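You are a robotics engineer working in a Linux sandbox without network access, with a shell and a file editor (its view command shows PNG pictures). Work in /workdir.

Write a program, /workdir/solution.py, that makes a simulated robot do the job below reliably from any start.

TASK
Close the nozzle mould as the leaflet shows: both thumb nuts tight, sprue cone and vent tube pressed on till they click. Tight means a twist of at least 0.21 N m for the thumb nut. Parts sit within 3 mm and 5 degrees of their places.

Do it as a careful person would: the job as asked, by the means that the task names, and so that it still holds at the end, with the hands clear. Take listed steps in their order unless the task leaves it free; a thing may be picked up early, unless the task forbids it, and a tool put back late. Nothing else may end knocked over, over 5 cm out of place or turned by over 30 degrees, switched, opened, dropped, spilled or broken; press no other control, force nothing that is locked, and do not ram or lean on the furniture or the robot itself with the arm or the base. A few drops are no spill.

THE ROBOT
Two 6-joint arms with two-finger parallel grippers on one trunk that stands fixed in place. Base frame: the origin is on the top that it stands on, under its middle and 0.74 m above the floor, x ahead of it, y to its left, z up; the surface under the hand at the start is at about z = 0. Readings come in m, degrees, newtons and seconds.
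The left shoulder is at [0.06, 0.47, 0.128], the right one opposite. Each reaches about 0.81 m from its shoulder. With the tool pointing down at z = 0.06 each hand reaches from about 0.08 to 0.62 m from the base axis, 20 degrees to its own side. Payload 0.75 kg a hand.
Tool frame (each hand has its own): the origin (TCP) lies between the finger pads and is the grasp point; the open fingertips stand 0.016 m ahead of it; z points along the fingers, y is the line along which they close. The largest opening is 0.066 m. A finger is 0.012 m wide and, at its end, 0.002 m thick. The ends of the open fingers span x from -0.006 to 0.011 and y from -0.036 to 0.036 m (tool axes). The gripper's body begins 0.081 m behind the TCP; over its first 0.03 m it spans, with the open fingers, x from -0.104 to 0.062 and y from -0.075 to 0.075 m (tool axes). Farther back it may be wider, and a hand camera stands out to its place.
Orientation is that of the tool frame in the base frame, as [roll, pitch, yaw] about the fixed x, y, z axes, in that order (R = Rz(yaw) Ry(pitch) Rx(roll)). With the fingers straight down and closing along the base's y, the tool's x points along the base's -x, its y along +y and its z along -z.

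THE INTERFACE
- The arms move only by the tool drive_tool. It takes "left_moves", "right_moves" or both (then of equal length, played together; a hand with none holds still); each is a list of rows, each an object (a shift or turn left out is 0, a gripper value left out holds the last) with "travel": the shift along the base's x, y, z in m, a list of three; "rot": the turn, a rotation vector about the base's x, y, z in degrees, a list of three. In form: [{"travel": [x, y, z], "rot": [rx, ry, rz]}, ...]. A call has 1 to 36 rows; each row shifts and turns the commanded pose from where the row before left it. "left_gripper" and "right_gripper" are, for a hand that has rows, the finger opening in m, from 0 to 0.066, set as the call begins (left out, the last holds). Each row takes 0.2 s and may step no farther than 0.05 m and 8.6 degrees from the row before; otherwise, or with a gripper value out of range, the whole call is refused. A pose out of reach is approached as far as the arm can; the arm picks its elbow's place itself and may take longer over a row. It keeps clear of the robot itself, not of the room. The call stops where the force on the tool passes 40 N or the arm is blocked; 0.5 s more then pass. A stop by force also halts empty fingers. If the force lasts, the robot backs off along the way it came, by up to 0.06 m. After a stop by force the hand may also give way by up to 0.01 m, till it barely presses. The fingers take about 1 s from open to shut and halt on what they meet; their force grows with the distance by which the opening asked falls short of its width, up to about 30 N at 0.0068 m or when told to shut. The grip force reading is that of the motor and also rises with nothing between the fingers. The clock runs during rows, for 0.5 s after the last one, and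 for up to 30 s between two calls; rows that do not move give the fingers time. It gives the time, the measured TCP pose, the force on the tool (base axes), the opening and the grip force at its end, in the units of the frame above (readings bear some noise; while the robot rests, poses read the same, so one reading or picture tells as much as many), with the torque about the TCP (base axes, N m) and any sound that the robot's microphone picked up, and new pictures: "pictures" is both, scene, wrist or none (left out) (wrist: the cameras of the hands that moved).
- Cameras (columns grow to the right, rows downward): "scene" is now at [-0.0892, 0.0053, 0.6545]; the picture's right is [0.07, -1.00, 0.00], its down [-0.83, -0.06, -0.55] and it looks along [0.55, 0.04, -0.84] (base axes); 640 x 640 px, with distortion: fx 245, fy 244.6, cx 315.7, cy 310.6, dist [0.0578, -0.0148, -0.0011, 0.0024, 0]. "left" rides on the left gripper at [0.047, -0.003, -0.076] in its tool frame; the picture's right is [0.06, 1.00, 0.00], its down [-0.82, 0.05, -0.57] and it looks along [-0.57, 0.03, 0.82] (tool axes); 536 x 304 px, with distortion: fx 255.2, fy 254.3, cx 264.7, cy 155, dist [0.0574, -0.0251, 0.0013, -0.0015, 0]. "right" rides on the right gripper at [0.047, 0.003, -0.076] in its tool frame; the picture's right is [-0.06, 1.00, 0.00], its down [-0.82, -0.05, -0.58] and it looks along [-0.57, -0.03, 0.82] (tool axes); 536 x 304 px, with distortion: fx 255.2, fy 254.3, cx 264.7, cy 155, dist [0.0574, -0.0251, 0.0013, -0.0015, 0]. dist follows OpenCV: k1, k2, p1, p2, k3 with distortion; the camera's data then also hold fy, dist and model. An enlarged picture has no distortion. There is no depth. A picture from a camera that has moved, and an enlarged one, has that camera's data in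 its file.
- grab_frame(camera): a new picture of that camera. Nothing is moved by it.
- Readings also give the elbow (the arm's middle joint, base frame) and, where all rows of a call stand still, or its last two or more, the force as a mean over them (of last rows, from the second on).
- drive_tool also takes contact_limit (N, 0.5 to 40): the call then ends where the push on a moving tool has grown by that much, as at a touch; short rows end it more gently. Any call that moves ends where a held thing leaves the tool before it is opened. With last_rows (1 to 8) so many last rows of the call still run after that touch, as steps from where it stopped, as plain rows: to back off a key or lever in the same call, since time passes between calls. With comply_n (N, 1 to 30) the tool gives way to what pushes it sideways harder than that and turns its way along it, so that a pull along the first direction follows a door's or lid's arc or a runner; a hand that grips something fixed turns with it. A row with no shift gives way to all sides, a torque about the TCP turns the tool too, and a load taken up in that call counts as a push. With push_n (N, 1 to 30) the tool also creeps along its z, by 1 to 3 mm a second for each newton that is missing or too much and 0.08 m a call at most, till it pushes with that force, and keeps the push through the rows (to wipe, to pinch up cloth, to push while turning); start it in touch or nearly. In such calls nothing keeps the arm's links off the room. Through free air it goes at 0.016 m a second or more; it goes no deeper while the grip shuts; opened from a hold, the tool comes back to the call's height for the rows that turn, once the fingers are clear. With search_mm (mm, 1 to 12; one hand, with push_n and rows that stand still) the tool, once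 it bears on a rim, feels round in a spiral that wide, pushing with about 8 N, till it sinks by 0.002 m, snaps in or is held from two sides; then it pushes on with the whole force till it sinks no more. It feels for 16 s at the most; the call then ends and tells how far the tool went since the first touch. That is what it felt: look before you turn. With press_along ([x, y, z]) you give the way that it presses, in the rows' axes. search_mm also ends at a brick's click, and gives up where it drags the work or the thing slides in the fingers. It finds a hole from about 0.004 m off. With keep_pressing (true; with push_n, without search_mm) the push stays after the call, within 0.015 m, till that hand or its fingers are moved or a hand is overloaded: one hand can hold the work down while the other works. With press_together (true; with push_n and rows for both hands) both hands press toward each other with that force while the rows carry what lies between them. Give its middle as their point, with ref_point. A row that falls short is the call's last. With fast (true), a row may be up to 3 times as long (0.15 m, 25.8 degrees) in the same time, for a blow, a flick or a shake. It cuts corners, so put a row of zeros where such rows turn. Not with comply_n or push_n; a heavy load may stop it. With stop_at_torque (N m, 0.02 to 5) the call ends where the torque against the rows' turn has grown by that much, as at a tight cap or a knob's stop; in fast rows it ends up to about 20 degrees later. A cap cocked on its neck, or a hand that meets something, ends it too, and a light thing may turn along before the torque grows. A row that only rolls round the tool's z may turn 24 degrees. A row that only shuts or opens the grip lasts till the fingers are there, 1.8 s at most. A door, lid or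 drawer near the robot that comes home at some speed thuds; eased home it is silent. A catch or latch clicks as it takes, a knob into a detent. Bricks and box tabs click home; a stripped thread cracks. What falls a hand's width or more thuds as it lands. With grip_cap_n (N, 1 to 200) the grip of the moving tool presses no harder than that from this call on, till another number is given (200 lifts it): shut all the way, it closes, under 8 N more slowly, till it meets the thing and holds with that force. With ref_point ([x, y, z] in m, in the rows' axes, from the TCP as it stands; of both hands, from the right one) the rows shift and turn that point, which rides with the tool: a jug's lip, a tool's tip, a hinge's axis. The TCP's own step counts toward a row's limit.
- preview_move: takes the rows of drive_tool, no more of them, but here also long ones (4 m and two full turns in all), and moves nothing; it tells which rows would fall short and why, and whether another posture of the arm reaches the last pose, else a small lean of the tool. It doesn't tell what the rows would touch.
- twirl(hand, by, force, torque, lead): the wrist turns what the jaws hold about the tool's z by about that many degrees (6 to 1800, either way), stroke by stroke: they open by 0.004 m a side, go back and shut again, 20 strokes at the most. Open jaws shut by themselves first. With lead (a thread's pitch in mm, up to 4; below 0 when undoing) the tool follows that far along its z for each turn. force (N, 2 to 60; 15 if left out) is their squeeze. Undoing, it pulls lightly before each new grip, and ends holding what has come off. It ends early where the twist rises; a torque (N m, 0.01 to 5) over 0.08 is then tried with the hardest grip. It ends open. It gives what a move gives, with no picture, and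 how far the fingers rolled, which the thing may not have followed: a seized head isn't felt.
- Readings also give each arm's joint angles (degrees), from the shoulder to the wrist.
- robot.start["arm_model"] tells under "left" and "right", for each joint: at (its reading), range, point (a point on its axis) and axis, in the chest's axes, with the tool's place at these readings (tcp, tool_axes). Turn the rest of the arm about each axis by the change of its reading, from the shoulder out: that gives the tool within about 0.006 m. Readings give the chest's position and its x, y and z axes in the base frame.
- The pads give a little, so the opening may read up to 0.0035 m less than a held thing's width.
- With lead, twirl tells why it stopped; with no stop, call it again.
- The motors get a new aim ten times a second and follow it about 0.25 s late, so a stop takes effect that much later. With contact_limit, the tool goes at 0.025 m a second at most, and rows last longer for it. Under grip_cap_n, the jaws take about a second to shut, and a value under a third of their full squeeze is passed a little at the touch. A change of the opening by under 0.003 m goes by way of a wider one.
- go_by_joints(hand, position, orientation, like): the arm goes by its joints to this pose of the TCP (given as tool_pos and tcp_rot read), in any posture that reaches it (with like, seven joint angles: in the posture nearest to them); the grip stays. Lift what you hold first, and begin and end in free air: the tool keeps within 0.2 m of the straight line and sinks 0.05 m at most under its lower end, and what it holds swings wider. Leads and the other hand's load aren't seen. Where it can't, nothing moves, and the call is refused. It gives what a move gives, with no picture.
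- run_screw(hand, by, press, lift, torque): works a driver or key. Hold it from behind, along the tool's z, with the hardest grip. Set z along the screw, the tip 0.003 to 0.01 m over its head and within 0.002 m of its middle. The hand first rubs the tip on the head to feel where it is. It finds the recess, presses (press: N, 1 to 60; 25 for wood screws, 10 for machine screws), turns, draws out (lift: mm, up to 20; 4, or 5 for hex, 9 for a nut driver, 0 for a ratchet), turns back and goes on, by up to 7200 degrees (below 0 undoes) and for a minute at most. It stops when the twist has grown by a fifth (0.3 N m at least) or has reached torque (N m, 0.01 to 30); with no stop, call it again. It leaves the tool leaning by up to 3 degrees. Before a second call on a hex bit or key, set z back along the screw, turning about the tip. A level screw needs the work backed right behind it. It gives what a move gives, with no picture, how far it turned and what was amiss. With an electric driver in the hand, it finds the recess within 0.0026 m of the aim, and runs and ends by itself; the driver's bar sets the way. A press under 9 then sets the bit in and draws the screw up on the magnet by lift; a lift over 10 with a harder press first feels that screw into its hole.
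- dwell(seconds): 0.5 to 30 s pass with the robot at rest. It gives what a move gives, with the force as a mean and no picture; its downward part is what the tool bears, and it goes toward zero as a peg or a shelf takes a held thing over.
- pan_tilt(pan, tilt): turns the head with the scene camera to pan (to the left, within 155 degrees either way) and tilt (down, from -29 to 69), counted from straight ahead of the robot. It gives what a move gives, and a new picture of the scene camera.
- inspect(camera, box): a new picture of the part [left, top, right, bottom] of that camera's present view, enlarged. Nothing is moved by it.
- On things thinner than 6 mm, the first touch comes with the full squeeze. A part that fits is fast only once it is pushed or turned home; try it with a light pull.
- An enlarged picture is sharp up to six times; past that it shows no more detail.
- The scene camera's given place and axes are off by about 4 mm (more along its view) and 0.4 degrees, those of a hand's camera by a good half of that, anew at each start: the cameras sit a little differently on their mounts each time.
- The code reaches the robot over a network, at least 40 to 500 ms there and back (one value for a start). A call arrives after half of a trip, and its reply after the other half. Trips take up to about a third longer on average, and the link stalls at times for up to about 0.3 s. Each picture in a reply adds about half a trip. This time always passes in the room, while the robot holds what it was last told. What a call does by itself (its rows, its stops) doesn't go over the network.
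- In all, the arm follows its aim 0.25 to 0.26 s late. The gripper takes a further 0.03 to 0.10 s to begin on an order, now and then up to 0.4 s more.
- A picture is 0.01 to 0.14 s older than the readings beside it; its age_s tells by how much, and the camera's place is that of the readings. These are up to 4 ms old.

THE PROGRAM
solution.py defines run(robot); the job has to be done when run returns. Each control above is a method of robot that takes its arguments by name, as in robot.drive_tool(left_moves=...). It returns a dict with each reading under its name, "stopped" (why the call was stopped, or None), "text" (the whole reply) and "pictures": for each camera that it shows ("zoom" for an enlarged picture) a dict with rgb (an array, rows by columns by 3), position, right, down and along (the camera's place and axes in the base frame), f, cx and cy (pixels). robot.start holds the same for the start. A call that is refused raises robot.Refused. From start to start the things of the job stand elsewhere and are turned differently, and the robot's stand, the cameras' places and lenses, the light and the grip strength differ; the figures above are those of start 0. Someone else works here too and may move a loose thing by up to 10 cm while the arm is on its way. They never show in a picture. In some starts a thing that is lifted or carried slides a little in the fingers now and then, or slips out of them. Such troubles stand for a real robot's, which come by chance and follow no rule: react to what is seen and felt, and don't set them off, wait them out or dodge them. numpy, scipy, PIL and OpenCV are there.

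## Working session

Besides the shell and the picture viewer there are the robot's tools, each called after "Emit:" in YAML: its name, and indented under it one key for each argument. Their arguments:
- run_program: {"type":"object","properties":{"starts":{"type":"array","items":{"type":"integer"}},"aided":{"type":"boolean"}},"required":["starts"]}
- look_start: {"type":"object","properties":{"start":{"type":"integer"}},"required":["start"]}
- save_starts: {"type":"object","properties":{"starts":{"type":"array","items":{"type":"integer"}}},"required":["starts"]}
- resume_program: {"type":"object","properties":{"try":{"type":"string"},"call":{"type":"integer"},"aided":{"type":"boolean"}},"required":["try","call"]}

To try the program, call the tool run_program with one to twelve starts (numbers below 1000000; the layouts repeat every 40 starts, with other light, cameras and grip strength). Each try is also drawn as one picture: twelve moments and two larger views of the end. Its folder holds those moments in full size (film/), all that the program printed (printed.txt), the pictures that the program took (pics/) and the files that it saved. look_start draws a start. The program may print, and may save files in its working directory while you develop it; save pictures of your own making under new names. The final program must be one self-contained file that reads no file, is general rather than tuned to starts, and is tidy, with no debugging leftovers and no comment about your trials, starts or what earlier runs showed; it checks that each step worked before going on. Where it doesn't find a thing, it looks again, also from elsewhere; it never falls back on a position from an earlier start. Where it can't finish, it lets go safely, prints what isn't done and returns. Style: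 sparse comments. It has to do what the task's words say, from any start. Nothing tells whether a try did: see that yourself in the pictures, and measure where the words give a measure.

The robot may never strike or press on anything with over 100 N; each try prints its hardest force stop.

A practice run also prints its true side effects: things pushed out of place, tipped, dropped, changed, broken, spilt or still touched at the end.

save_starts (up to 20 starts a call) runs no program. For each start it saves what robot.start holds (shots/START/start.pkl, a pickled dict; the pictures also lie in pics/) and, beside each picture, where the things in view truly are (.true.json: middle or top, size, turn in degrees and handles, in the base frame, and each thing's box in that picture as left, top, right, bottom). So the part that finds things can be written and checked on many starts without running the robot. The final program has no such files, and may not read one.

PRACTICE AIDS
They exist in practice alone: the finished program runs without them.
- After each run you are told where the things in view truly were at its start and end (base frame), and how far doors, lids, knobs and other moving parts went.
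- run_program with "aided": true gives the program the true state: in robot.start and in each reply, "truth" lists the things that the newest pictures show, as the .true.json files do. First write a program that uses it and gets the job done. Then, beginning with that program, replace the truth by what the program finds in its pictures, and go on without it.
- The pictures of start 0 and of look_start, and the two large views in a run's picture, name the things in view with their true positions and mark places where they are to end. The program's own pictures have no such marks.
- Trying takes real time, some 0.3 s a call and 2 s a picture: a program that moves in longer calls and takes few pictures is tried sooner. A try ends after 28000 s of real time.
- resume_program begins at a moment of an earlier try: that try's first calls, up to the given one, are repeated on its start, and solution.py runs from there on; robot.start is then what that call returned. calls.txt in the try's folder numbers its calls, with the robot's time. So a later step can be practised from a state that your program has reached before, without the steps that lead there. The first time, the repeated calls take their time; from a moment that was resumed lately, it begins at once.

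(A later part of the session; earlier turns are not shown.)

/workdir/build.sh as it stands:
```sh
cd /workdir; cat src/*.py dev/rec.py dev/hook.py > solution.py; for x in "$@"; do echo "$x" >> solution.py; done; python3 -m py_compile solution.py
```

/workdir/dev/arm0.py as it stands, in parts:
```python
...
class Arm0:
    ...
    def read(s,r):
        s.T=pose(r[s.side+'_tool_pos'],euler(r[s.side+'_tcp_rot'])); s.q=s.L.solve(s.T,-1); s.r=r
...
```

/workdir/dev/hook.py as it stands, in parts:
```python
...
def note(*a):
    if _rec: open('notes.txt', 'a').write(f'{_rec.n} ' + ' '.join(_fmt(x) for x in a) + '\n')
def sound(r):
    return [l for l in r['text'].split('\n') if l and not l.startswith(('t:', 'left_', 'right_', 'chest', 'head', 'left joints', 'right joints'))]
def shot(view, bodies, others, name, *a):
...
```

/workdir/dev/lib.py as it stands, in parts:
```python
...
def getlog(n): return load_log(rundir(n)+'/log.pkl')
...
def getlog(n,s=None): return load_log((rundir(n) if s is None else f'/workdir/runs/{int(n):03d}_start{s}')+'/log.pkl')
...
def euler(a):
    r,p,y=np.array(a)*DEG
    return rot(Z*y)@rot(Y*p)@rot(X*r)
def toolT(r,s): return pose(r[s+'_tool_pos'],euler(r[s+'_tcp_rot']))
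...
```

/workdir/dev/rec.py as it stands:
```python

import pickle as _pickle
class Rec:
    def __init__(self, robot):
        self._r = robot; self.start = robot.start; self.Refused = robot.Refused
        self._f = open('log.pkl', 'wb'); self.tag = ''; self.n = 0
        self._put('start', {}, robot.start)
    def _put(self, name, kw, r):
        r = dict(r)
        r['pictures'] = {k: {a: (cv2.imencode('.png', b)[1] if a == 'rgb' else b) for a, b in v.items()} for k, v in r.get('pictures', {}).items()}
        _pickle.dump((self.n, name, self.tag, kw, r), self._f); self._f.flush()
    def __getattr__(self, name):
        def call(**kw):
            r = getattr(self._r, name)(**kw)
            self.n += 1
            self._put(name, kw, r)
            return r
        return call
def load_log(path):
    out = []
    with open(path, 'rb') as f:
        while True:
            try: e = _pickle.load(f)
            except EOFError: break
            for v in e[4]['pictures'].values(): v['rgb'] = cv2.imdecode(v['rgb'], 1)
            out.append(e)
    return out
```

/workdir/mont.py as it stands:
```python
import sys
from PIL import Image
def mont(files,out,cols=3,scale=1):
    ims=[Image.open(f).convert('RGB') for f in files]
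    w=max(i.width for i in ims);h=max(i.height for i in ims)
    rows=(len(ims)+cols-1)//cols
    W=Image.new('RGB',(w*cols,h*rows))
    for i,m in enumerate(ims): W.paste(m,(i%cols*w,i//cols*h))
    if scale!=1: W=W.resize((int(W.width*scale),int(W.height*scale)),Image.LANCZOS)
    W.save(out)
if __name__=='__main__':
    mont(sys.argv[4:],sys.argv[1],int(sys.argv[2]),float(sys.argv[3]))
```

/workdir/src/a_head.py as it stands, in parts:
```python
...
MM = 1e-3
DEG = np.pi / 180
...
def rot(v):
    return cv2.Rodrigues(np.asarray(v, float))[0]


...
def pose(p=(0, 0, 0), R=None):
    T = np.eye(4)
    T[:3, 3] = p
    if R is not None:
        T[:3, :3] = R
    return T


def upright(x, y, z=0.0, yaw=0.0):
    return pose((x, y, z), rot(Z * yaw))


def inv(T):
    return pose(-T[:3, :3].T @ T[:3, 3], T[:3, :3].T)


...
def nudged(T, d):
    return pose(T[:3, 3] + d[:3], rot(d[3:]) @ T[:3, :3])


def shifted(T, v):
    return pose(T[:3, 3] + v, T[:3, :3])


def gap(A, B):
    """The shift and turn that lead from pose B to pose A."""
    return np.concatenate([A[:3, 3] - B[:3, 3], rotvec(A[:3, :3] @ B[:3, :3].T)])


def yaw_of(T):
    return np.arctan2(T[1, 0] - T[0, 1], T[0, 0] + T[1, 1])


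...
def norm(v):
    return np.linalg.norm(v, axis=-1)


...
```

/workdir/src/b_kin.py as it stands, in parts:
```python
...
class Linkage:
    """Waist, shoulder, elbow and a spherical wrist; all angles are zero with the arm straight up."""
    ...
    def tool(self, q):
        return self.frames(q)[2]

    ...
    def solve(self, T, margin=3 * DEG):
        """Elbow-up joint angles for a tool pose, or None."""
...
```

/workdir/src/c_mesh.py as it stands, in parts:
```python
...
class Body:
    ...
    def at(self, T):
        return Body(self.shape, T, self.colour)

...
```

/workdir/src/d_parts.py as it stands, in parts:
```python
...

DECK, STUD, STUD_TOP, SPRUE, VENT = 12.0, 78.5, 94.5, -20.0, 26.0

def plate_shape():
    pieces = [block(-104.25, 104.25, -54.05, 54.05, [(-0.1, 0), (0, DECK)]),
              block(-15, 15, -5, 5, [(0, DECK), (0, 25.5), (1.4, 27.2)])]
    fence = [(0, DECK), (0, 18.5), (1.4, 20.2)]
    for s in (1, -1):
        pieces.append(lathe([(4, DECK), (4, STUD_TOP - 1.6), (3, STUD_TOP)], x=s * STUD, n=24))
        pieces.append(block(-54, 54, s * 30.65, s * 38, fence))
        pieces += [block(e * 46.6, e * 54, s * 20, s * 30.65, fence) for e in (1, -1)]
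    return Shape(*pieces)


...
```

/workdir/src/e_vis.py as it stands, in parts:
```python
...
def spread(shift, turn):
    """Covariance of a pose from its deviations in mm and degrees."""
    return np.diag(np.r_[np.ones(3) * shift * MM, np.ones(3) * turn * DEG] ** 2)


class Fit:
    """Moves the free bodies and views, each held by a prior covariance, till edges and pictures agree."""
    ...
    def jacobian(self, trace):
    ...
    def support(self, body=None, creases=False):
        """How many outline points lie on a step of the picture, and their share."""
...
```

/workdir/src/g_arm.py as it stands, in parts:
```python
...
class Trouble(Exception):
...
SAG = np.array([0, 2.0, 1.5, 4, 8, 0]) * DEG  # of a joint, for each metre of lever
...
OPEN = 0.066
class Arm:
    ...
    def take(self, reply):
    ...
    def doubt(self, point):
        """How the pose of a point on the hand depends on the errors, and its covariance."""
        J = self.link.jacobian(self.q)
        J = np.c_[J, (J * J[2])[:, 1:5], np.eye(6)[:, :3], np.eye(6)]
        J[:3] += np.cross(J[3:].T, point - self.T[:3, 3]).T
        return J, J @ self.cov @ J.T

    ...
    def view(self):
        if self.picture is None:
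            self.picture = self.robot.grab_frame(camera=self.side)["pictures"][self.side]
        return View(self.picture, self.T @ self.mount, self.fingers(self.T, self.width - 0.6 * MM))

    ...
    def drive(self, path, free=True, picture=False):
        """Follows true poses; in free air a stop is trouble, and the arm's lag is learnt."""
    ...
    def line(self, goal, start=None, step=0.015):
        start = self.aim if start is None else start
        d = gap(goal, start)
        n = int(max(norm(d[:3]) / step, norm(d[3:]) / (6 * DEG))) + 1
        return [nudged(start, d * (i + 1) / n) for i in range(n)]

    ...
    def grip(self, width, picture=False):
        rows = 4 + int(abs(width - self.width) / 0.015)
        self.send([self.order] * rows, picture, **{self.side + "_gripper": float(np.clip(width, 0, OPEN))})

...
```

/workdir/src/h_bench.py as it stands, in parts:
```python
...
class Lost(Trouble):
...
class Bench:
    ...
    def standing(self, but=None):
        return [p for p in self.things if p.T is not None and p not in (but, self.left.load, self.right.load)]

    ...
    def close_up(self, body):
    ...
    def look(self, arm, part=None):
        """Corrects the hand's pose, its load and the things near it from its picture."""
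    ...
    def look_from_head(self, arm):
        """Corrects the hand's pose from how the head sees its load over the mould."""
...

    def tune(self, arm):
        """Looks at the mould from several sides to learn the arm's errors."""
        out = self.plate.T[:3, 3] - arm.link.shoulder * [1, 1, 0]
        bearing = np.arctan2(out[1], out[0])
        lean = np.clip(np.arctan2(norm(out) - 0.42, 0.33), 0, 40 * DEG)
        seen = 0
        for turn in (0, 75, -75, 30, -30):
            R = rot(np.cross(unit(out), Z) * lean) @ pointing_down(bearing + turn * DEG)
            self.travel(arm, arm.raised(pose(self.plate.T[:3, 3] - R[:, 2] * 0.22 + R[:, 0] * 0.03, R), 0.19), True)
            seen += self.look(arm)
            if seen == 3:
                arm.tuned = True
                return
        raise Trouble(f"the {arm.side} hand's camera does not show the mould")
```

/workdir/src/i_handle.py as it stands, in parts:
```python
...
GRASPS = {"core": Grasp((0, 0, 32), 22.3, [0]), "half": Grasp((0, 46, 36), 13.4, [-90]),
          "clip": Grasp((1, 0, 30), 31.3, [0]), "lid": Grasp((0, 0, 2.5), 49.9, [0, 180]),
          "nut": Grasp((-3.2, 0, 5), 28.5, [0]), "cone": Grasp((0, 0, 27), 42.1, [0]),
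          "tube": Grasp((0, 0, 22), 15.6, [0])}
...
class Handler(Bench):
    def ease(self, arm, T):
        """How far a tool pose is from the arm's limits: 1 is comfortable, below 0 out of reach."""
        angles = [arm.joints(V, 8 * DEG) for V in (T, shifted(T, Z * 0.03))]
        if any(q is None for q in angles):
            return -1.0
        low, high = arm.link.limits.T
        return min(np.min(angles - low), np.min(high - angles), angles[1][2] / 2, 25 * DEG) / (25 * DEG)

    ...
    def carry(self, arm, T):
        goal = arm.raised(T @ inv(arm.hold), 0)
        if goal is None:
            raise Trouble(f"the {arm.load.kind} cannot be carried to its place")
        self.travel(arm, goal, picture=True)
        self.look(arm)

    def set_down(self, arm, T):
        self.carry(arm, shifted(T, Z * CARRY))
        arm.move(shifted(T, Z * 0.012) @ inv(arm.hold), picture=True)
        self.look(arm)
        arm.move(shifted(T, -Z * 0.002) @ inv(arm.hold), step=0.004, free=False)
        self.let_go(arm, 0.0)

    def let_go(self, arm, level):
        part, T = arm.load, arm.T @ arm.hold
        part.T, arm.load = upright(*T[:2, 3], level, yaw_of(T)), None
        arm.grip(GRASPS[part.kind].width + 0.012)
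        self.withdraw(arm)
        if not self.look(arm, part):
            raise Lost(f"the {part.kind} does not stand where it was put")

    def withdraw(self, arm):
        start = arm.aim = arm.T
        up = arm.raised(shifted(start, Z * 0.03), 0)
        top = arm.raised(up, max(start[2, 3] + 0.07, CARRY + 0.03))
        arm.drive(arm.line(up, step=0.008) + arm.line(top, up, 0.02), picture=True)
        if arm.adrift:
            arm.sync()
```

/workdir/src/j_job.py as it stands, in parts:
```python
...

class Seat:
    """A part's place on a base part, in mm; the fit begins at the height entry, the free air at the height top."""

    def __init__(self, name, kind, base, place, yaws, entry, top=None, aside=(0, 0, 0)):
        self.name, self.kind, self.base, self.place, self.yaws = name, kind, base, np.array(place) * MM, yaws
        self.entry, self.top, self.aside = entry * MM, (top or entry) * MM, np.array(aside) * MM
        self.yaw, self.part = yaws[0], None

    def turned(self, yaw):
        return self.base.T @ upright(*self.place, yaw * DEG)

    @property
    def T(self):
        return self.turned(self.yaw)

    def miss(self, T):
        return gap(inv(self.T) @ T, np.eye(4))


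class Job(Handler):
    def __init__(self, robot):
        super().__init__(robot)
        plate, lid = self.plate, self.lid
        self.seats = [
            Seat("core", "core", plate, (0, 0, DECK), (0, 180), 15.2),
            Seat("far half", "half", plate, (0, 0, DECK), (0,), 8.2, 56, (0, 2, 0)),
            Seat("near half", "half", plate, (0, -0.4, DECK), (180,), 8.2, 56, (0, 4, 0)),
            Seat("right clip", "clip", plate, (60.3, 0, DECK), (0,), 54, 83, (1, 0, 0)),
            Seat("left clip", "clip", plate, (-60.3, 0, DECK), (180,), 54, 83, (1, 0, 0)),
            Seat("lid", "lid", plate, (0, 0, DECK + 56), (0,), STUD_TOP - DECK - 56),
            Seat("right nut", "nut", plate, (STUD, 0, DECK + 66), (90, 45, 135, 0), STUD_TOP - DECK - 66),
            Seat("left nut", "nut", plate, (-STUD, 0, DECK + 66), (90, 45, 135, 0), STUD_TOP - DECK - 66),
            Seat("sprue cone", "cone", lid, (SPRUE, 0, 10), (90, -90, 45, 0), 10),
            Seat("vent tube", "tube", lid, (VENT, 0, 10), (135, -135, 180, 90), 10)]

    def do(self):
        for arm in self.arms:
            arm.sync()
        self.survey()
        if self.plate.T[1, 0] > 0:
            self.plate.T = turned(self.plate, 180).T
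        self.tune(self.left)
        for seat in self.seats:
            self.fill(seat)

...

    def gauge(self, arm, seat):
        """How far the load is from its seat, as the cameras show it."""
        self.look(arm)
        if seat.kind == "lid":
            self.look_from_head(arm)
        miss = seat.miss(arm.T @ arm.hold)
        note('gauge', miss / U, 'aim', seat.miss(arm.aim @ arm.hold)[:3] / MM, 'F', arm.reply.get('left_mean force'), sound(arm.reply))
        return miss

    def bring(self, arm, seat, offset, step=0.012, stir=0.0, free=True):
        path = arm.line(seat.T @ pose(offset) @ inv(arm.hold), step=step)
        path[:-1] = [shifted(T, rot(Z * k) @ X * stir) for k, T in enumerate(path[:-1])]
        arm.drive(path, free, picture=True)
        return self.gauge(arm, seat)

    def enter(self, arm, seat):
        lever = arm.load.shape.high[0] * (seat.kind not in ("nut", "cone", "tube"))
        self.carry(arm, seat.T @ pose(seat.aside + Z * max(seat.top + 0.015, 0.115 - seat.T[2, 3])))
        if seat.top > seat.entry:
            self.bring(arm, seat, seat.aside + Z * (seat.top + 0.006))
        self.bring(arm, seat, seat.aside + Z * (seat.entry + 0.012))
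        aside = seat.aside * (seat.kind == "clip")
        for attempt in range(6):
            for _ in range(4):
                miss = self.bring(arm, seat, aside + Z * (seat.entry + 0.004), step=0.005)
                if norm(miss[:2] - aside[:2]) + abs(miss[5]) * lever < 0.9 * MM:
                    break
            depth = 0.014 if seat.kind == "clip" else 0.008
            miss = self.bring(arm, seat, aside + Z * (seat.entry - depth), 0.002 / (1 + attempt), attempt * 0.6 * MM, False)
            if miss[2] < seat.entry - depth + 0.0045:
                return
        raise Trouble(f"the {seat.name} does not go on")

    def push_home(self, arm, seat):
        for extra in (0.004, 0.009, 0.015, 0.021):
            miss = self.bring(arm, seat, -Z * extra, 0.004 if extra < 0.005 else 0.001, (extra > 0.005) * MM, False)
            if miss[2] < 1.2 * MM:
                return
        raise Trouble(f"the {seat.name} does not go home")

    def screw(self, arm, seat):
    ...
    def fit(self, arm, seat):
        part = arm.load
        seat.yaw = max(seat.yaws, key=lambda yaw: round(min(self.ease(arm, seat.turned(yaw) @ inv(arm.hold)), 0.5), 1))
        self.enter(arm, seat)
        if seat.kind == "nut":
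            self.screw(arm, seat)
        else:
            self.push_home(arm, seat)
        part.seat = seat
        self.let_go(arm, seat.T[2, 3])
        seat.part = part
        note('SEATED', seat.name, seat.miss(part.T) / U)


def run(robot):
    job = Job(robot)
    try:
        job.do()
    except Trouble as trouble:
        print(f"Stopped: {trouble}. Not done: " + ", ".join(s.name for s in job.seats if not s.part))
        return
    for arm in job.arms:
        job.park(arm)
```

View /workdir/runs/010_start14/film.png

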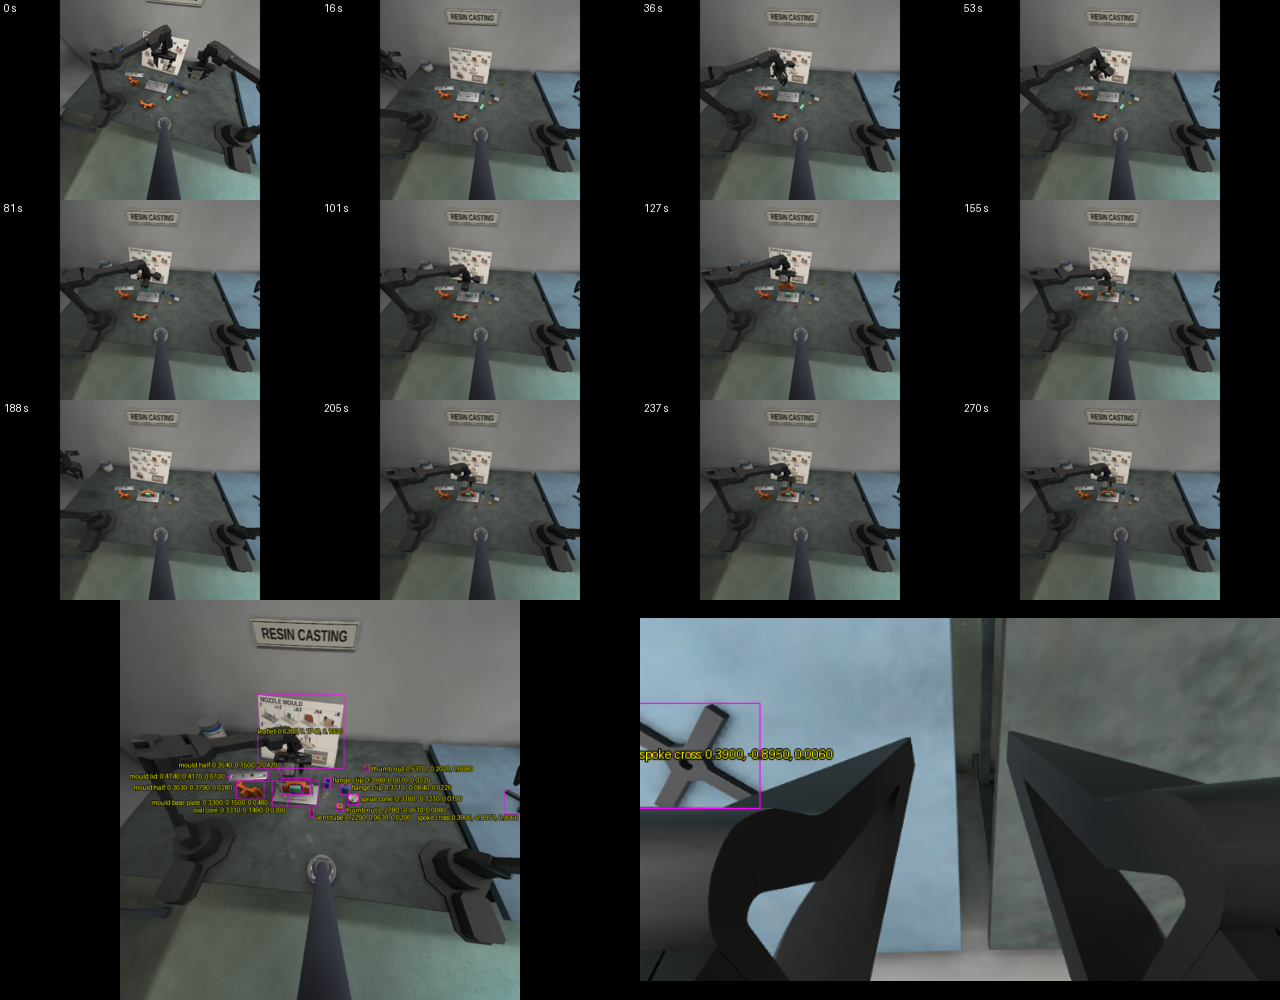

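```bash
cd /workdir && cut -c1-220 runs/010_start14/notes.txt | sed -n 90,110p; d=runs/010_start14/dbg; python3 mont.py /tmp/m.png 2 1 $d/042_look.jpg $d/048_hold.jpg $d/053_hold.jpg $d/053_look.jpg $d/062_hold.jpg $d/06[4-6]_look.jpg
```

```text
60   hold 6 0.77 [-0.23 -0.30 -1.9 0.51 -0.93 -0.22]
60   look blur 1.7 [-0.02 0.11 -0.01 0.00 0.01 0.01] {plate:[225 0.94] half:[6 1.0] core:[17 1.0] clip:[22 0.88]} []
60 gauge [0.55 0.23 1.6 -0.33 0.32 0.27] aim [-0.28 -0.25 -2.1] F [0.33 -1.3 3.1] []
61   hold 6 0.76 [-2.9 -0.59 -3.7 0.92 -4.5 -0.11]
61   look blur 1.8 [0.08 -0.03 -0.11 0.03 0.01 0.04] {plate:[204 0.96] core:[18 1.0] clip:[26 0.90]} []
61 gauge [0.79 0.20 2.7 -4.0 0.39 0.46] aim [-0.62 -3.0 -5.3] F [1.6 -1.2 10.6] []
62   hold 2 0.84 [-2.1 -1.2 -2.7 1.2 -3.0 0.54]
62   look blur 2.3 [0.28 0.03 0.41 -0.02 0.08 0.05] {plate:[144 0.74] core:[18 1.0] clip:[29 0.81]} []
62 gauge [-0.23 0.27 1.2 -1.9 0.52 -0.55] aim [-1.3 -2.4 -12.6] F [-0.10 -0.14 12.4] []
63   hold 6 0.72 [-1.3 -1.1 -1.6 1.6 -1.6 -0.01]
63   look blur 2.2 [-0.02 -0.18 0.43 0.07 -0.21 -0.04] {plate:[84 0.46] core:[19 1.0] clip:[35 0.83]} []
63 gauge [-0.59 0.59 0.70 -0.05 0.59 -0.76] aim [-1.1 -1.5 -19.6] F [-6.4 6.6 24.3] []
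65   look blur 2.8 [1.3 -0.24 0.16 -0.12 0.11 -0.06] {plate:[160 0.77] clip:[26 0.96] cone:[12 0.71]} [half core]
73 found half 0.93 [0.35 0.16] -87.8
73 ===== far half 188.2
76   look blur 3.7 [-0.53 -0.27 0.43 0.04 -0.32 -0.07] {plate:[154 0.78] half:[28 0.97] core:[23 0.72] clip:[58 0.92]} [half]
84 found half 0.93 [0.35 0.16] -87.8
84 ===== far half 220.6
87   look blur 3.7 [-0.21 -0.10 0.22 0.01 -0.24 0.03] {plate:[146 0.78] half:[25 0.93] core:[26 0.76] clip:[54 0.93]} [half]
95 found half 0.93 [0.35 0.16] -87.8
95 ===== far half 253.1
```

View /tmp/m.png

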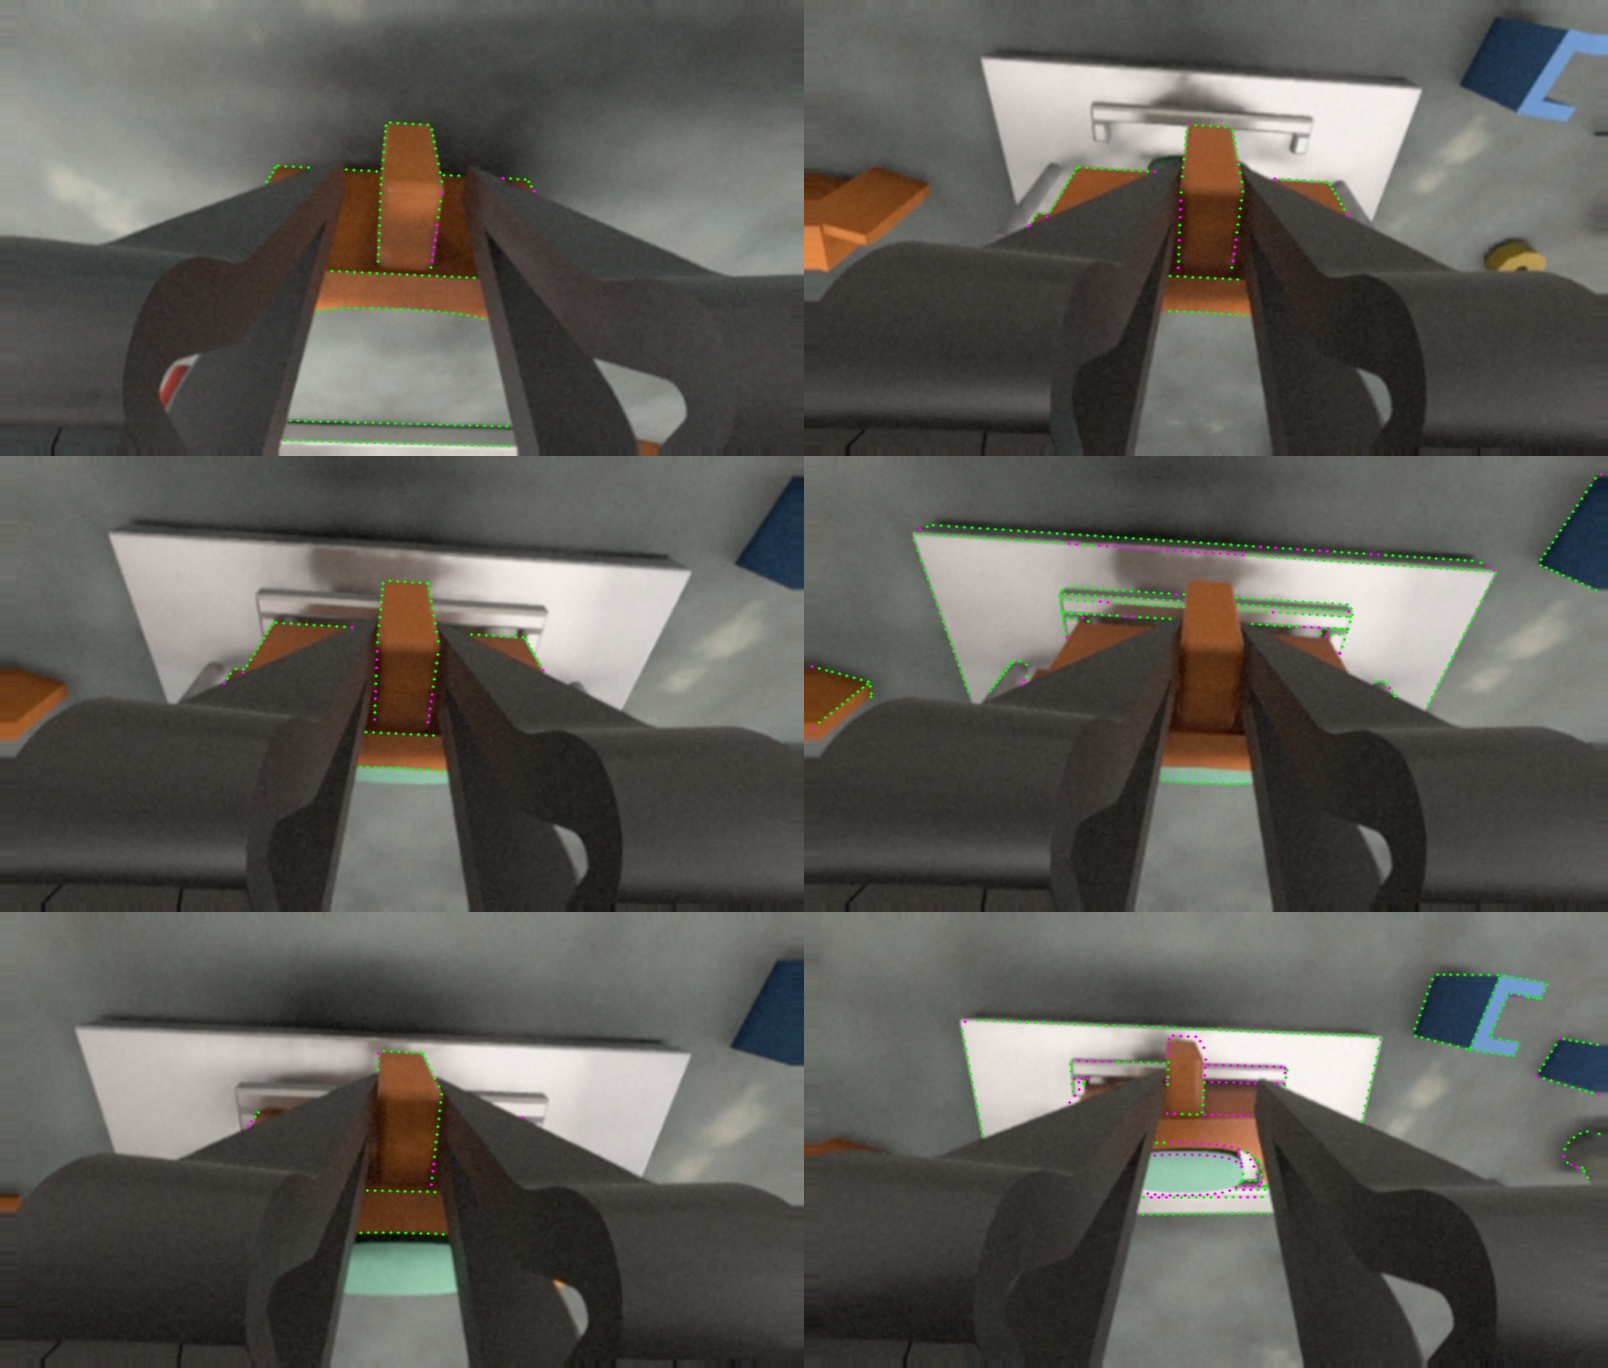

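```bash
cd /workdir && cat > dev/joints.py <<'E'
exec(open('/workdir/dev/lib.py').read())
def track(log,side='left'):
    st=log[0][4]; L=Linkage(st['arm_model'][side],np.array(st['chest position'])); order=None; out=[]
    for n,name,tag,kw,r in log:
        if name=='go_by_joints' and kw['hand']==side: order=pose(kw['position'],euler(kw['orientation']))
        elif name=='drive_tool' and side+'_moves' in kw and order is not None:
            for row in kw[side+'_moves']: order=nudged(order,np.r_[row.get('travel',[0,0,0]),np.array(row.get('rot',[0,0,0]))*DEG])
        else: continue
        out.append((n,r['t'],L.solve(order,-1),L.solve(toolT(r,side),-1),L))
    return out
if __name__=='__main__':
    run,s,a,b=map(int,sys.argv[1:5]); last=None
    for n,t,c,q,L in track(getlog(run,s)):
        if a<=n<=b and last is not None:
            f=lambda v:' '.join(f'{x:6.2f}' for x in v/DEG)
            print(n,'dcmd',f(c-last[0]),'| dq',f(q-last[1]),'| lag',f(c-q-SAG*L.jacobian(q)[2]))
        last=c,q
E
python3 dev/joints.py 10 14 25 60
```

```text
25 dcmd -25.75  17.70  -4.09   0.07 -12.90 -119.88 | dq -25.58  17.43  -4.57  -0.29 -13.08 -119.64 | lag   0.06   0.52   0.54   0.14  -0.04  -0.13
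26 dcmd   0.22   2.35   2.22   0.07  -4.52  -0.33 | dq   0.29   2.19   2.43   0.19  -4.71  -0.24 | lag  -0.02   0.68   0.31   0.01   0.16  -0.22
27 dcmd  -0.30   1.73   2.44   0.16  -4.01  -0.30 | dq  -0.15   1.93   2.17  -0.00  -3.53  -0.07 | lag  -0.17   0.48   0.58   0.17  -0.34  -0.45
28 dcmd   0.00   0.00   0.00   0.00   0.00   0.00 | dq  -0.19   0.04   0.01   0.30  -0.07  -0.30 | lag   0.02   0.44   0.56  -0.14  -0.27  -0.15
29 dcmd   0.16  -5.08  -8.36   0.01  12.01   0.25 | dq   0.06  -3.55  -7.38   0.01  11.71  -0.14 | lag   0.13  -1.10  -0.40  -0.13   0.00   0.24
31 dcmd  20.83 -15.09  15.37   0.32  -0.76  82.11 | dq  20.71 -15.46  14.80   0.29  -0.73  81.77 | lag   0.25  -0.85   0.18  -0.11   0.01   0.58
32 dcmd  -0.22   4.80   9.34  -0.00 -12.78  -0.59 | dq  -0.01   3.38   9.32  -0.25 -12.93   0.24 | lag   0.03   0.57   0.17   0.15   0.16  -0.25
33 dcmd   0.05   0.62   0.83  -0.00  -1.28  -0.13 | dq  -0.04   0.82   0.42   0.09  -0.67  -0.35 | lag   0.12   0.36   0.58   0.05  -0.46  -0.03
34 dcmd   0.08   0.92   1.26  -0.01  -2.21   0.19 | dq   0.15   0.50   1.82  -0.11  -2.89   0.33 | lag   0.05   0.78   0.01   0.15   0.24  -0.16
35 dcmd  -0.10   0.91   0.97  -0.01  -1.92  -0.06 | dq   0.00   0.87   0.51  -0.03  -1.23  -0.06 | lag  -0.05   0.82   0.47   0.16  -0.46  -0.16
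36 dcmd   0.00   0.00   0.00   0.00   0.00   0.00 | dq  -0.01  -0.02   0.01   0.00   0.01  -0.01 | lag  -0.04   0.84   0.46   0.16  -0.47  -0.15
37 dcmd   0.11  -6.08  -8.03  -0.16  12.54   0.28 | dq   0.09  -4.36  -7.23   0.01  12.15  -0.11 | lag  -0.02  -0.89  -0.31  -0.01  -0.10   0.24
38 dcmd   0.00   0.00   0.00   0.00   0.00   0.00 | dq  -0.01  -0.21  -0.04   0.03  -0.04   0.08 | lag  -0.00  -0.68  -0.27  -0.04  -0.05   0.16
40 dcmd -33.95 -20.05  32.77  -0.41 -10.86 -122.22 | dq -34.07 -21.45  31.99  -0.33 -10.85 -122.18 | lag   0.12   0.47   0.48  -0.12  -0.06   0.11
41 dcmd  -0.69   3.01   1.94   0.39  -4.97  -1.24 | dq  -0.66   2.95   2.17   0.33  -5.07  -1.22 | lag   0.09   0.53   0.23  -0.07   0.04   0.10
42 dcmd   0.11   3.18   2.77  -0.00  -6.01  -0.00 | dq   0.09   3.25   2.59  -0.07  -5.84   0.21 | lag   0.12   0.46   0.39   0.00  -0.13  -0.12
43 dcmd   0.00   0.00   0.00   0.00   0.00   0.00 | dq  -0.05   0.01   0.25   0.01  -0.26  -0.35 | lag   0.17   0.45   0.14  -0.01   0.13   0.24
44 dcmd   0.06  -8.17  -8.87  -0.21  15.98   0.27 | dq   0.10  -7.16  -7.92  -0.01  15.81   0.26 | lag   0.12  -0.56  -0.76  -0.20   0.28   0.24
46 dcmd  39.29  27.38 -42.21  -0.12  15.35 217.90 | dq  39.40  26.65 -42.37  -0.28  15.62 217.85 | lag   0.02   0.48  -0.57  -0.03   0.01   0.29
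47 dcmd   0.00   0.00   0.00   0.00   0.00   0.00 | dq   0.00   0.06  -0.10   0.00   0.05  -0.00 | lag   0.02   0.42  -0.47  -0.03  -0.03   0.30
48 dcmd   0.29   1.76   5.79  -0.25  -6.84   0.44 | dq   0.26   1.73   4.91  -0.25  -6.57   0.56 | lag   0.05   0.46   0.40  -0.02  -0.31   0.17
49 dcmd  -0.07   2.22   5.05  -0.14  -7.15   0.09 | dq  -0.04   2.21   5.28  -0.06  -7.49   0.08 | lag   0.02   0.47   0.15  -0.10   0.03   0.18
50 dcmd  -0.25   0.08   1.13  -0.12  -1.29  -0.25 | dq  -0.12   0.03   1.40  -0.09  -1.64   0.06 | lag  -0.11   0.52  -0.13  -0.14   0.39  -0.13
51 dcmd   0.07  -0.13  -0.37  -0.05   0.24  -0.01 | dq  -0.05   0.04  -0.07   0.07   0.52  -0.09 | lag   0.01   0.34  -0.43  -0.25   0.09  -0.05
52 dcmd   0.04  -0.07   0.01  -0.09  -0.14   0.08 | dq   0.02   0.01  -0.05  -0.07  -0.03   0.05 | lag   0.02   0.27  -0.37  -0.27  -0.01  -0.02
53 dcmd  -0.02  -0.02   0.04  -0.04  -0.11   0.01 | dq  -0.01   0.03  -0.07   0.00   0.04  -0.01 | lag   0.01   0.22  -0.26  -0.31  -0.16   0.00
54 dcmd  -0.03   1.31   1.37  -0.00  -2.06  -0.05 | dq   0.17   0.50   0.78  -0.31  -1.70   0.13 | lag  -0.18   1.04   0.33   0.00  -0.50  -0.17
55 dcmd  -0.53  -1.99  -1.35   1.00   1.82  -0.85 | dq  -0.55   0.01  -0.66   0.91   1.36  -0.91 | lag  -0.16  -0.97  -0.37   0.08  -0.06  -0.12
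56 dcmd  -0.29  -0.30   0.59   0.78  -0.45  -0.57 | dq  -0.37  -0.20   0.05   0.86  -0.32  -0.68 | lag  -0.08  -1.07   0.17  -0.01  -0.17  -0.00
57 dcmd   0.14  -0.20   0.07   0.05   0.05   0.19 | dq   0.05  -0.25   0.09  -0.07  -0.06   0.08 | lag   0.01  -1.02   0.15   0.11  -0.06   0.11
58 dcmd   0.04  -0.04   0.16  -0.02  -0.14   0.12 | dq  -0.00  -0.04   0.02   0.00   0.02  -0.00 | lag   0.05  -1.02   0.29   0.09  -0.22   0.23
59 dcmd   0.04   1.63   1.32  -0.00  -2.15   0.06 | dq  -0.05  -0.01   1.65   0.18  -2.34  -0.00 | lag   0.14   0.62  -0.04  -0.09  -0.01   0.29
60 dcmd   0.21   0.13   0.68  -0.44  -1.02   0.53 | dq   0.03   0.14   0.42  -0.15  -0.85   0.20 | lag   0.31   0.61   0.22  -0.39  -0.18   0.62
```

```bash
cd /workdir && python3 - <<'E'
import re
def sub(f,a,b):
    s=open(f).read(); assert a in s,(f,a); open(f,'w').write(s.replace(a,b,1))
f='src/d_parts.py'
sub(f,'12.0, 78.5, 94.5, -20.0, 26.0','14.0, 78.5, 96.2, -20.0, 26.0')
sub(f,'[(-0.1, 0), (0, DECK)]','[(-0.1, 2), (0, DECK)]')
sub(f,'(0, 25.5), (1.4, 27.2)','(0, 27.5), (1.4, 29.1)')
sub(f,'(0, 18.5), (1.4, 20.2)','(0, 20.5), (1.4, 22.1)')
f='src/h_bench.py'
sub(f,'''    def tune(self, arm):''','''    def examine(self, arm, part):
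        """The pose of a part on the mould as the hand and the head see it together, or None."""
        hand, head = arm.view(), self.close_up(self.plate)
        body = part.at(part.T)
        others = self.standing(part) + [body]
        mould = [self.plate] + [p for p in self.standing(part) if p.seat]
        views = {hand: arm.doubt(hand.T[:3, 3])[1], head: spread(3, 0.3)}
        Fit([(v, p) for v in views for p in mould], views, others)
        fit = Fit([(v, p) for v in views for p in mould + [body]], {**views, body: spread(2, 2)}, others, 16)
        count, share = fit.support(body)
        for v in views: shot(v, mould + [body], others, 'exam' + 'hH'[v is head], (count, share), gap(body.T, part.T) / U)
        return body.T if count > 15 and share > 0.55 else None

    def tune(self, arm):''')
f='src/i_handle.py'
sub(f,'''        self.let_go(arm, 0.0)

    def let_go(self, arm, level):
        part, T = arm.load, arm.T @ arm.hold
        part.T, arm.load = upright(*T[:2, 3], level, yaw_of(T)), None
        arm.grip(GRASPS[part.kind].width + 0.012)
        self.withdraw(arm)
        if not self.look(arm, part):
            raise Lost(f"the {part.kind} does not stand where it was put")
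''','''        part = arm.load
        self.let_go(arm, 0.0)
        if not self.look(arm, part):
            raise Lost(f"the {part.kind} does not stand where it was put")

    def let_go(self, arm, level):
        part, T = arm.load, arm.T @ arm.hold
        part.T, arm.load = upright(*T[:2, 3], level, yaw_of(T)), None
        arm.grip(GRASPS[part.kind].width + 0.012)
        self.withdraw(arm)
''')
f='src/j_job.py'
s=open(f).read()
a=s.index('class Seat'); b=s.index('    def turned(self, yaw)')
s=s[:a]+'''class Seat:
    """A part's place on a base part and its way there, in mm: the last point is where the fit begins."""

    def __init__(self, name, kind, base, place, yaws, *way):
        self.name, self.kind, self.base, self.yaws = name, kind, base, yaws
        self.place, self.way = np.array(place) * MM, np.array(way) * MM
        self.yaw, self.part = yaws[0], None

'''+s[b:]
a=s.index('        self.seats = ['); b=s.index('    def do(self)')
s=s[:a]+'''        thread = (0, 0, STUD_TOP - DECK - 66)
        self.seats = [
            Seat("core", "core", plate, (0, 0, DECK), (0, 180), (0, 0, 15)),
            Seat("far half", "half", plate, (0, 0.5, DECK), (0,), (0, 1.5, 50), (0, -2, 8)),
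            Seat("near half", "half", plate, (0, 0, DECK), (180,), (0, 4, 56), (0, 0, 8)),
            Seat("right clip", "clip", plate, (60.2, 0, DECK), (0,), (-1.5, 0, 82), (1.1, 0, 54)),
            Seat("left clip", "clip", plate, (-60.2, 0, DECK), (180,), (-1.5, 0, 82), (1.1, 0, 54)),
            Seat("lid", "lid", plate, (0, 0, DECK + 56), (0,), (0, 0, STUD_TOP - DECK - 56)),
            Seat("right nut", "nut", plate, (STUD, 0, DECK + 66), (90, 45, 135, 0), thread),
            Seat("left nut", "nut", plate, (-STUD, 0, DECK + 66), (90, 45, 135, 0), thread),
            Seat("sprue cone", "cone", lid, (SPRUE, 0, 10), (90, -90, 45, 0), (0, 0, 10)),
            Seat("vent tube", "tube", lid, (VENT, 0, 10), (135, -135, 180, 90), (0, 0, 10))]

'''+s[b:]
a=s.index('    def gauge(self'); b=s.index('def run(robot)')
s=s[:a]+'''    def gauge(self, arm, seat):
        """How far the load is from its seat, as the cameras show it."""
        self.look(arm)
        if seat.kind == "lid":
            self.look_from_head(arm)
        miss = seat.miss(arm.T @ arm.hold)
        note('gauge', miss / U, 'aim', seat.miss(arm.aim @ arm.hold)[:3] / MM, 'F', arm.reply.get(arm.side + '_mean force'), sound(arm.reply))
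        return miss

    def bring(self, arm, seat, offset, step=0.012, stir=0.0, free=True, hold=None):
        path = arm.line(seat.T @ pose(offset) @ inv(arm.hold if hold is None else hold), step=step)
        path[:-1] = [shifted(T, rot(Z * k) @ X * stir) for k, T in enumerate(path[:-1])]
        arm.drive(path, free, picture=True)
        return self.gauge(arm, seat)

    def enter(self, arm, seat):
        first, entry = seat.way[[0, -1]]
        self.carry(arm, seat.T @ pose(first + Z * max(0.018, 0.115 - seat.T[2, 3] - first[2])))
        if len(seat.way) > 1:
            self.bring(arm, seat, first + Z * 0.008)
        depth = {"clip": 0.014, "nut": 0.006}.get(seat.kind, 0.008)
        for attempt in range(6):
            self.bring(arm, seat, np.r_[(entry if seat.kind == "clip" else first)[:2], entry[2] + 0.013])
            miss = self.bring(arm, seat, entry + Z * 0.004, 0.005)
            if norm(miss[:2] - entry[:2]) > 1.6 * MM and attempt % 2 == 0:
                continue
            miss = self.bring(arm, seat, entry - Z * depth, 0.001, min(0.7 + 0.4 * attempt, 2) * MM, False)
            if miss[2] < entry[2] - depth + 0.005:
                return
        raise Trouble(f"the {seat.name} does not go on")

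    def push_home(self, arm, seat):
        hold = arm.hold
        for extra in (0.002, 0.006, 0.011, 0.016):
            miss = self.bring(arm, seat, -Z * extra, 0.004 if extra < 0.005 else 0.001, (extra > 0.005) * MM, False, hold)
            if miss[2] < 2 * MM and seat.kind not in ('cone', 'tube') or 'click' in arm.reply['text']:
                return
        if seat.kind not in ('cone', 'tube'): raise Trouble(f"the {seat.name} does not go home")

    def screw(self, arm, seat):
        for _ in range(5):
            arm.take(self.robot.twirl(hand=arm.side, by=1080, force=20, torque=0.35, lead=2.0))
            text = arm.reply['text']
            note('twirl', arm.reply['t'], seat.miss(arm.T @ arm.hold) / U, arm.width, sound(arm.reply))
            arm.grip(0.036, True)
            shot(arm.view(), [], [], 'twirl')
            shot(self.close_up(self.plate), [], [], 'twirlH')
            if 'rose' in text or 'tight' in text or 'twist' in text:
                break
        arm.order, arm.adrift = arm.link.tool(arm.q + SAG * arm.link.jacobian(arm.q)[2]), True

    def fit(self, arm, seat):
        part = arm.load
        seat.yaw = max(seat.yaws, key=lambda yaw: round(min(self.ease(arm, seat.turned(yaw) @ inv(arm.hold)), 0.5), 1))
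        self.enter(arm, seat)
        if seat.kind == "nut":
            self.screw(arm, seat)
        else:
            self.push_home(arm, seat)
        part.seat = seat
        self.let_go(arm, seat.T[2, 3])
        arm.grip(OPEN, picture=True)
        T = self.examine(arm, part)
        if T is None:
            raise Lost(f"the {seat.name} is not seen in its place")
        note('SEATED', seat.name, seat.miss(T) / U)
        part.T = upright(*T[:2, 3], seat.T[2, 3], yaw_of(T))
        seat.part = part


'''+s[b:]
open(f,'w').write(s)
E
sh build.sh STRICT=True
```

```text
(no output)
```

Emit:
run_program:
  starts: [14,21,2]
  aided: true

```text
start 14: the program ran to its end; ended at 320 s after 112 calls; force stops 0; side effects: mould clip is still touched; picture: runs/011_start14/film.png
truly, at the start (base frame, m): oval core middle [0.217, 0.009, 0.025], turned 151.0 degrees; mould half middle [0.303, 0.379, 0.028], turned 72.0 degrees; flange clip middle [0.371, -0.084, 0.022], turned 168.0 degrees; mould half middle [0.104, 0.176, 0.028], turned 89.0 degrees; flange clip middle [0.399, 0.007, 0.022], turned 84.0 degrees; mould lid middle [0.414, 0.417, 0.01], turned 99.0 degrees; thumb nut middle [0.278, -0.061, 0.008], turned 73.0 degrees; thumb nut middle [0.537, -0.202, 0.008], turned 133.0 degrees; sprue cone middle [0.316, -0.121, 0.019], turned -179.0 degrees; vent tube middle [0.229, 0.063, 0.02], turned -23.0 degrees; mould base plate middle [0.33, 0.15, 0.048], turned -90.0 degrees; leaflet middle [0.638, 0.174, 0.133], turned -96.0 degrees
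truly, at the end (base frame, m): oval core middle [0.331, 0.149, 0.039], turned 90.0 degrees; mould half middle [0.303, 0.15, 0.042], turned 90.0 degrees; flange clip middle [0.333, 0.089, 0.1], turned -90.0 degrees; mould half middle [0.357, 0.15, 0.042], turned -90.0 degrees; flange clip middle [0.399, 0.007, 0.022], turned 84.0 degrees; mould lid middle [0.414, 0.417, 0.01], turned 99.0 degrees; thumb nut middle [0.278, -0.061, 0.008], turned 73.0 degrees; thumb nut middle [0.537, -0.202, 0.008], turned 133.0 degrees; sprue cone middle [0.316, -0.121, 0.019], turned -179.0 degrees; vent tube middle [0.229, 0.063, 0.02], turned -23.0 degrees; mould base plate middle [0.33, 0.15, 0.048], turned -90.0 degrees; leaflet middle [0.638, 0.174, 0.133], turned -96.0 degrees; spoke cross middle [0.39, -0.895, 0.006], turned -45.0 degrees
right clip: the clip is not seen in the fingers
Stopped: the clip is not seen in the fingers. Not done: right clip, left clip, lid, right nut, left nut, sprue cone, vent tube

start 21: the program ran to its end; ended at 336 s after 124 calls; force stops 0; side effects: mould clip is still touched; picture: runs/011_start21/film.png
truly, at the start (base frame, m): oval core middle [0.403, -0.111, 0.025], turned 137.0 degrees; mould half middle [0.433, 0.518, 0.028], turned -16.0 degrees; flange clip middle [0.345, -0.022, 0.022], turned -81.0 degrees; mould half middle [0.319, 0.355, 0.028], turned 71.0 degrees; flange clip middle [0.472, -0.046, 0.022], turned 86.0 degrees; mould lid middle [0.469, 0.162, 0.01], turned 86.0 degrees; thumb nut middle [0.175, -0.235, 0.008], turned -166.0 degrees; thumb nut middle [0.26, -0.066, 0.008], turned -32.0 degrees; sprue cone middle [0.195, -0.03, 0.019], turned 103.0 degrees; vent tube middle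 [0.29, 0.004, 0.02], turned 14.0 degrees; mould base plate middle [0.33, 0.15, 0.048], turned -90.0 degrees; leaflet middle [0.654, 0.159, 0.133], turned -87.0 degrees
truly, at the end (base frame, m): oval core middle [0.331, 0.149, 0.039], turned 90.0 degrees; mould half middle [0.303, 0.149, 0.042], turned 90.0 degrees; flange clip middle [0.345, -0.022, 0.022], turned -81.0 degrees; mould half middle [0.357, 0.149, 0.042], turned -90.0 degrees; flange clip middle [0.33, 0.093, 0.138], turned -90.0 degrees; mould lid middle [0.469, 0.162, 0.01], turned 86.0 degrees; thumb nut middle [0.175, -0.235, 0.008], turned -166.0 degrees; thumb nut middle [0.26, -0.066, 0.008], turned -32.0 degrees; sprue cone middle [0.195, -0.03, 0.019], turned 103.0 degrees; vent tube middle [0.29, 0.004, 0.02], turned 14.0 degrees; mould base plate middle [0.33, 0.15, 0.048], turned -90.0 degrees; leaflet middle [0.654, 0.159, 0.133], turned -87.0 degrees; spoke cross middle [0.39, -0.895, 0.006], turned -45.0 degrees
right clip: the clip is not seen in the fingers
Stopped: the clip is not seen in the fingers. Not done: right clip, left clip, lid, right nut, left nut, sprue cone, vent tube

start 2: the program ran to its end; ended at 343 s after 111 calls; force stops 0; side effects: mould clip is still touched; picture: runs/011_start2/film.png
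truly, at the start (base frame, m): oval core middle [0.213, -0.064, 0.025], turned -170.0 degrees; mould half middle [0.085, 0.287, 0.028], turned 30.0 degrees; flange clip middle [0.207, 0.326, 0.022], turned 151.0 degrees; mould half middle [0.263, 0.43, 0.028], turned 79.0 degrees; flange clip middle [0.343, -0.152, 0.022], turned 26.0 degrees; mould lid middle [0.394, 0.315, 0.01], turned -91.0 degrees; thumb nut middle [0.218, -0.005, 0.008], turned -46.0 degrees; thumb nut middle [0.114, 0.052, 0.008], turned -22.0 degrees; sprue cone middle [0.087, -0.083, 0.019], turned 158.0 degrees; vent tube middle [0.412, -0.066, 0.02], turned 152.0 degrees; mould base plate middle [0.23, 0.15, 0.048], turned -90.0 degrees; leaflet middle [0.558, 0.096, 0.133], turned -90.0 degrees
truly, at the end (base frame, m): oval core middle [0.231, 0.149, 0.039], turned 90.0 degrees; mould half middle [0.257, 0.149, 0.042], turned -90.0 degrees; flange clip middle [0.207, 0.326, 0.022], turned 151.0 degrees; mould half middle [0.203, 0.15, 0.042], turned 90.0 degrees; flange clip middle [0.229, 0.089, 0.138], turned -90.0 degrees; mould lid middle [0.394, 0.315, 0.01], turned -91.0 degrees; thumb nut middle [0.218, -0.005, 0.008], turned -46.0 degrees; thumb nut middle [0.114, 0.052, 0.008], turned -22.0 degrees; sprue cone middle [0.087, -0.083, 0.019], turned 158.0 degrees; vent tube middle [0.412, -0.066, 0.02], turned 152.0 degrees; mould base plate middle [0.23, 0.15, 0.048], turned -90.0 degrees; leaflet middle [0.558, 0.096, 0.133], turned -90.0 degrees; spoke cross middle [0.29, -0.895, 0.006], turned -45.0 degrees
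right clip: the clip is not seen in the fingers
Stopped: the clip is not seen in the fingers. Not done: right clip, left clip, lid, right nut, left nut, sprue cone, vent tube
```

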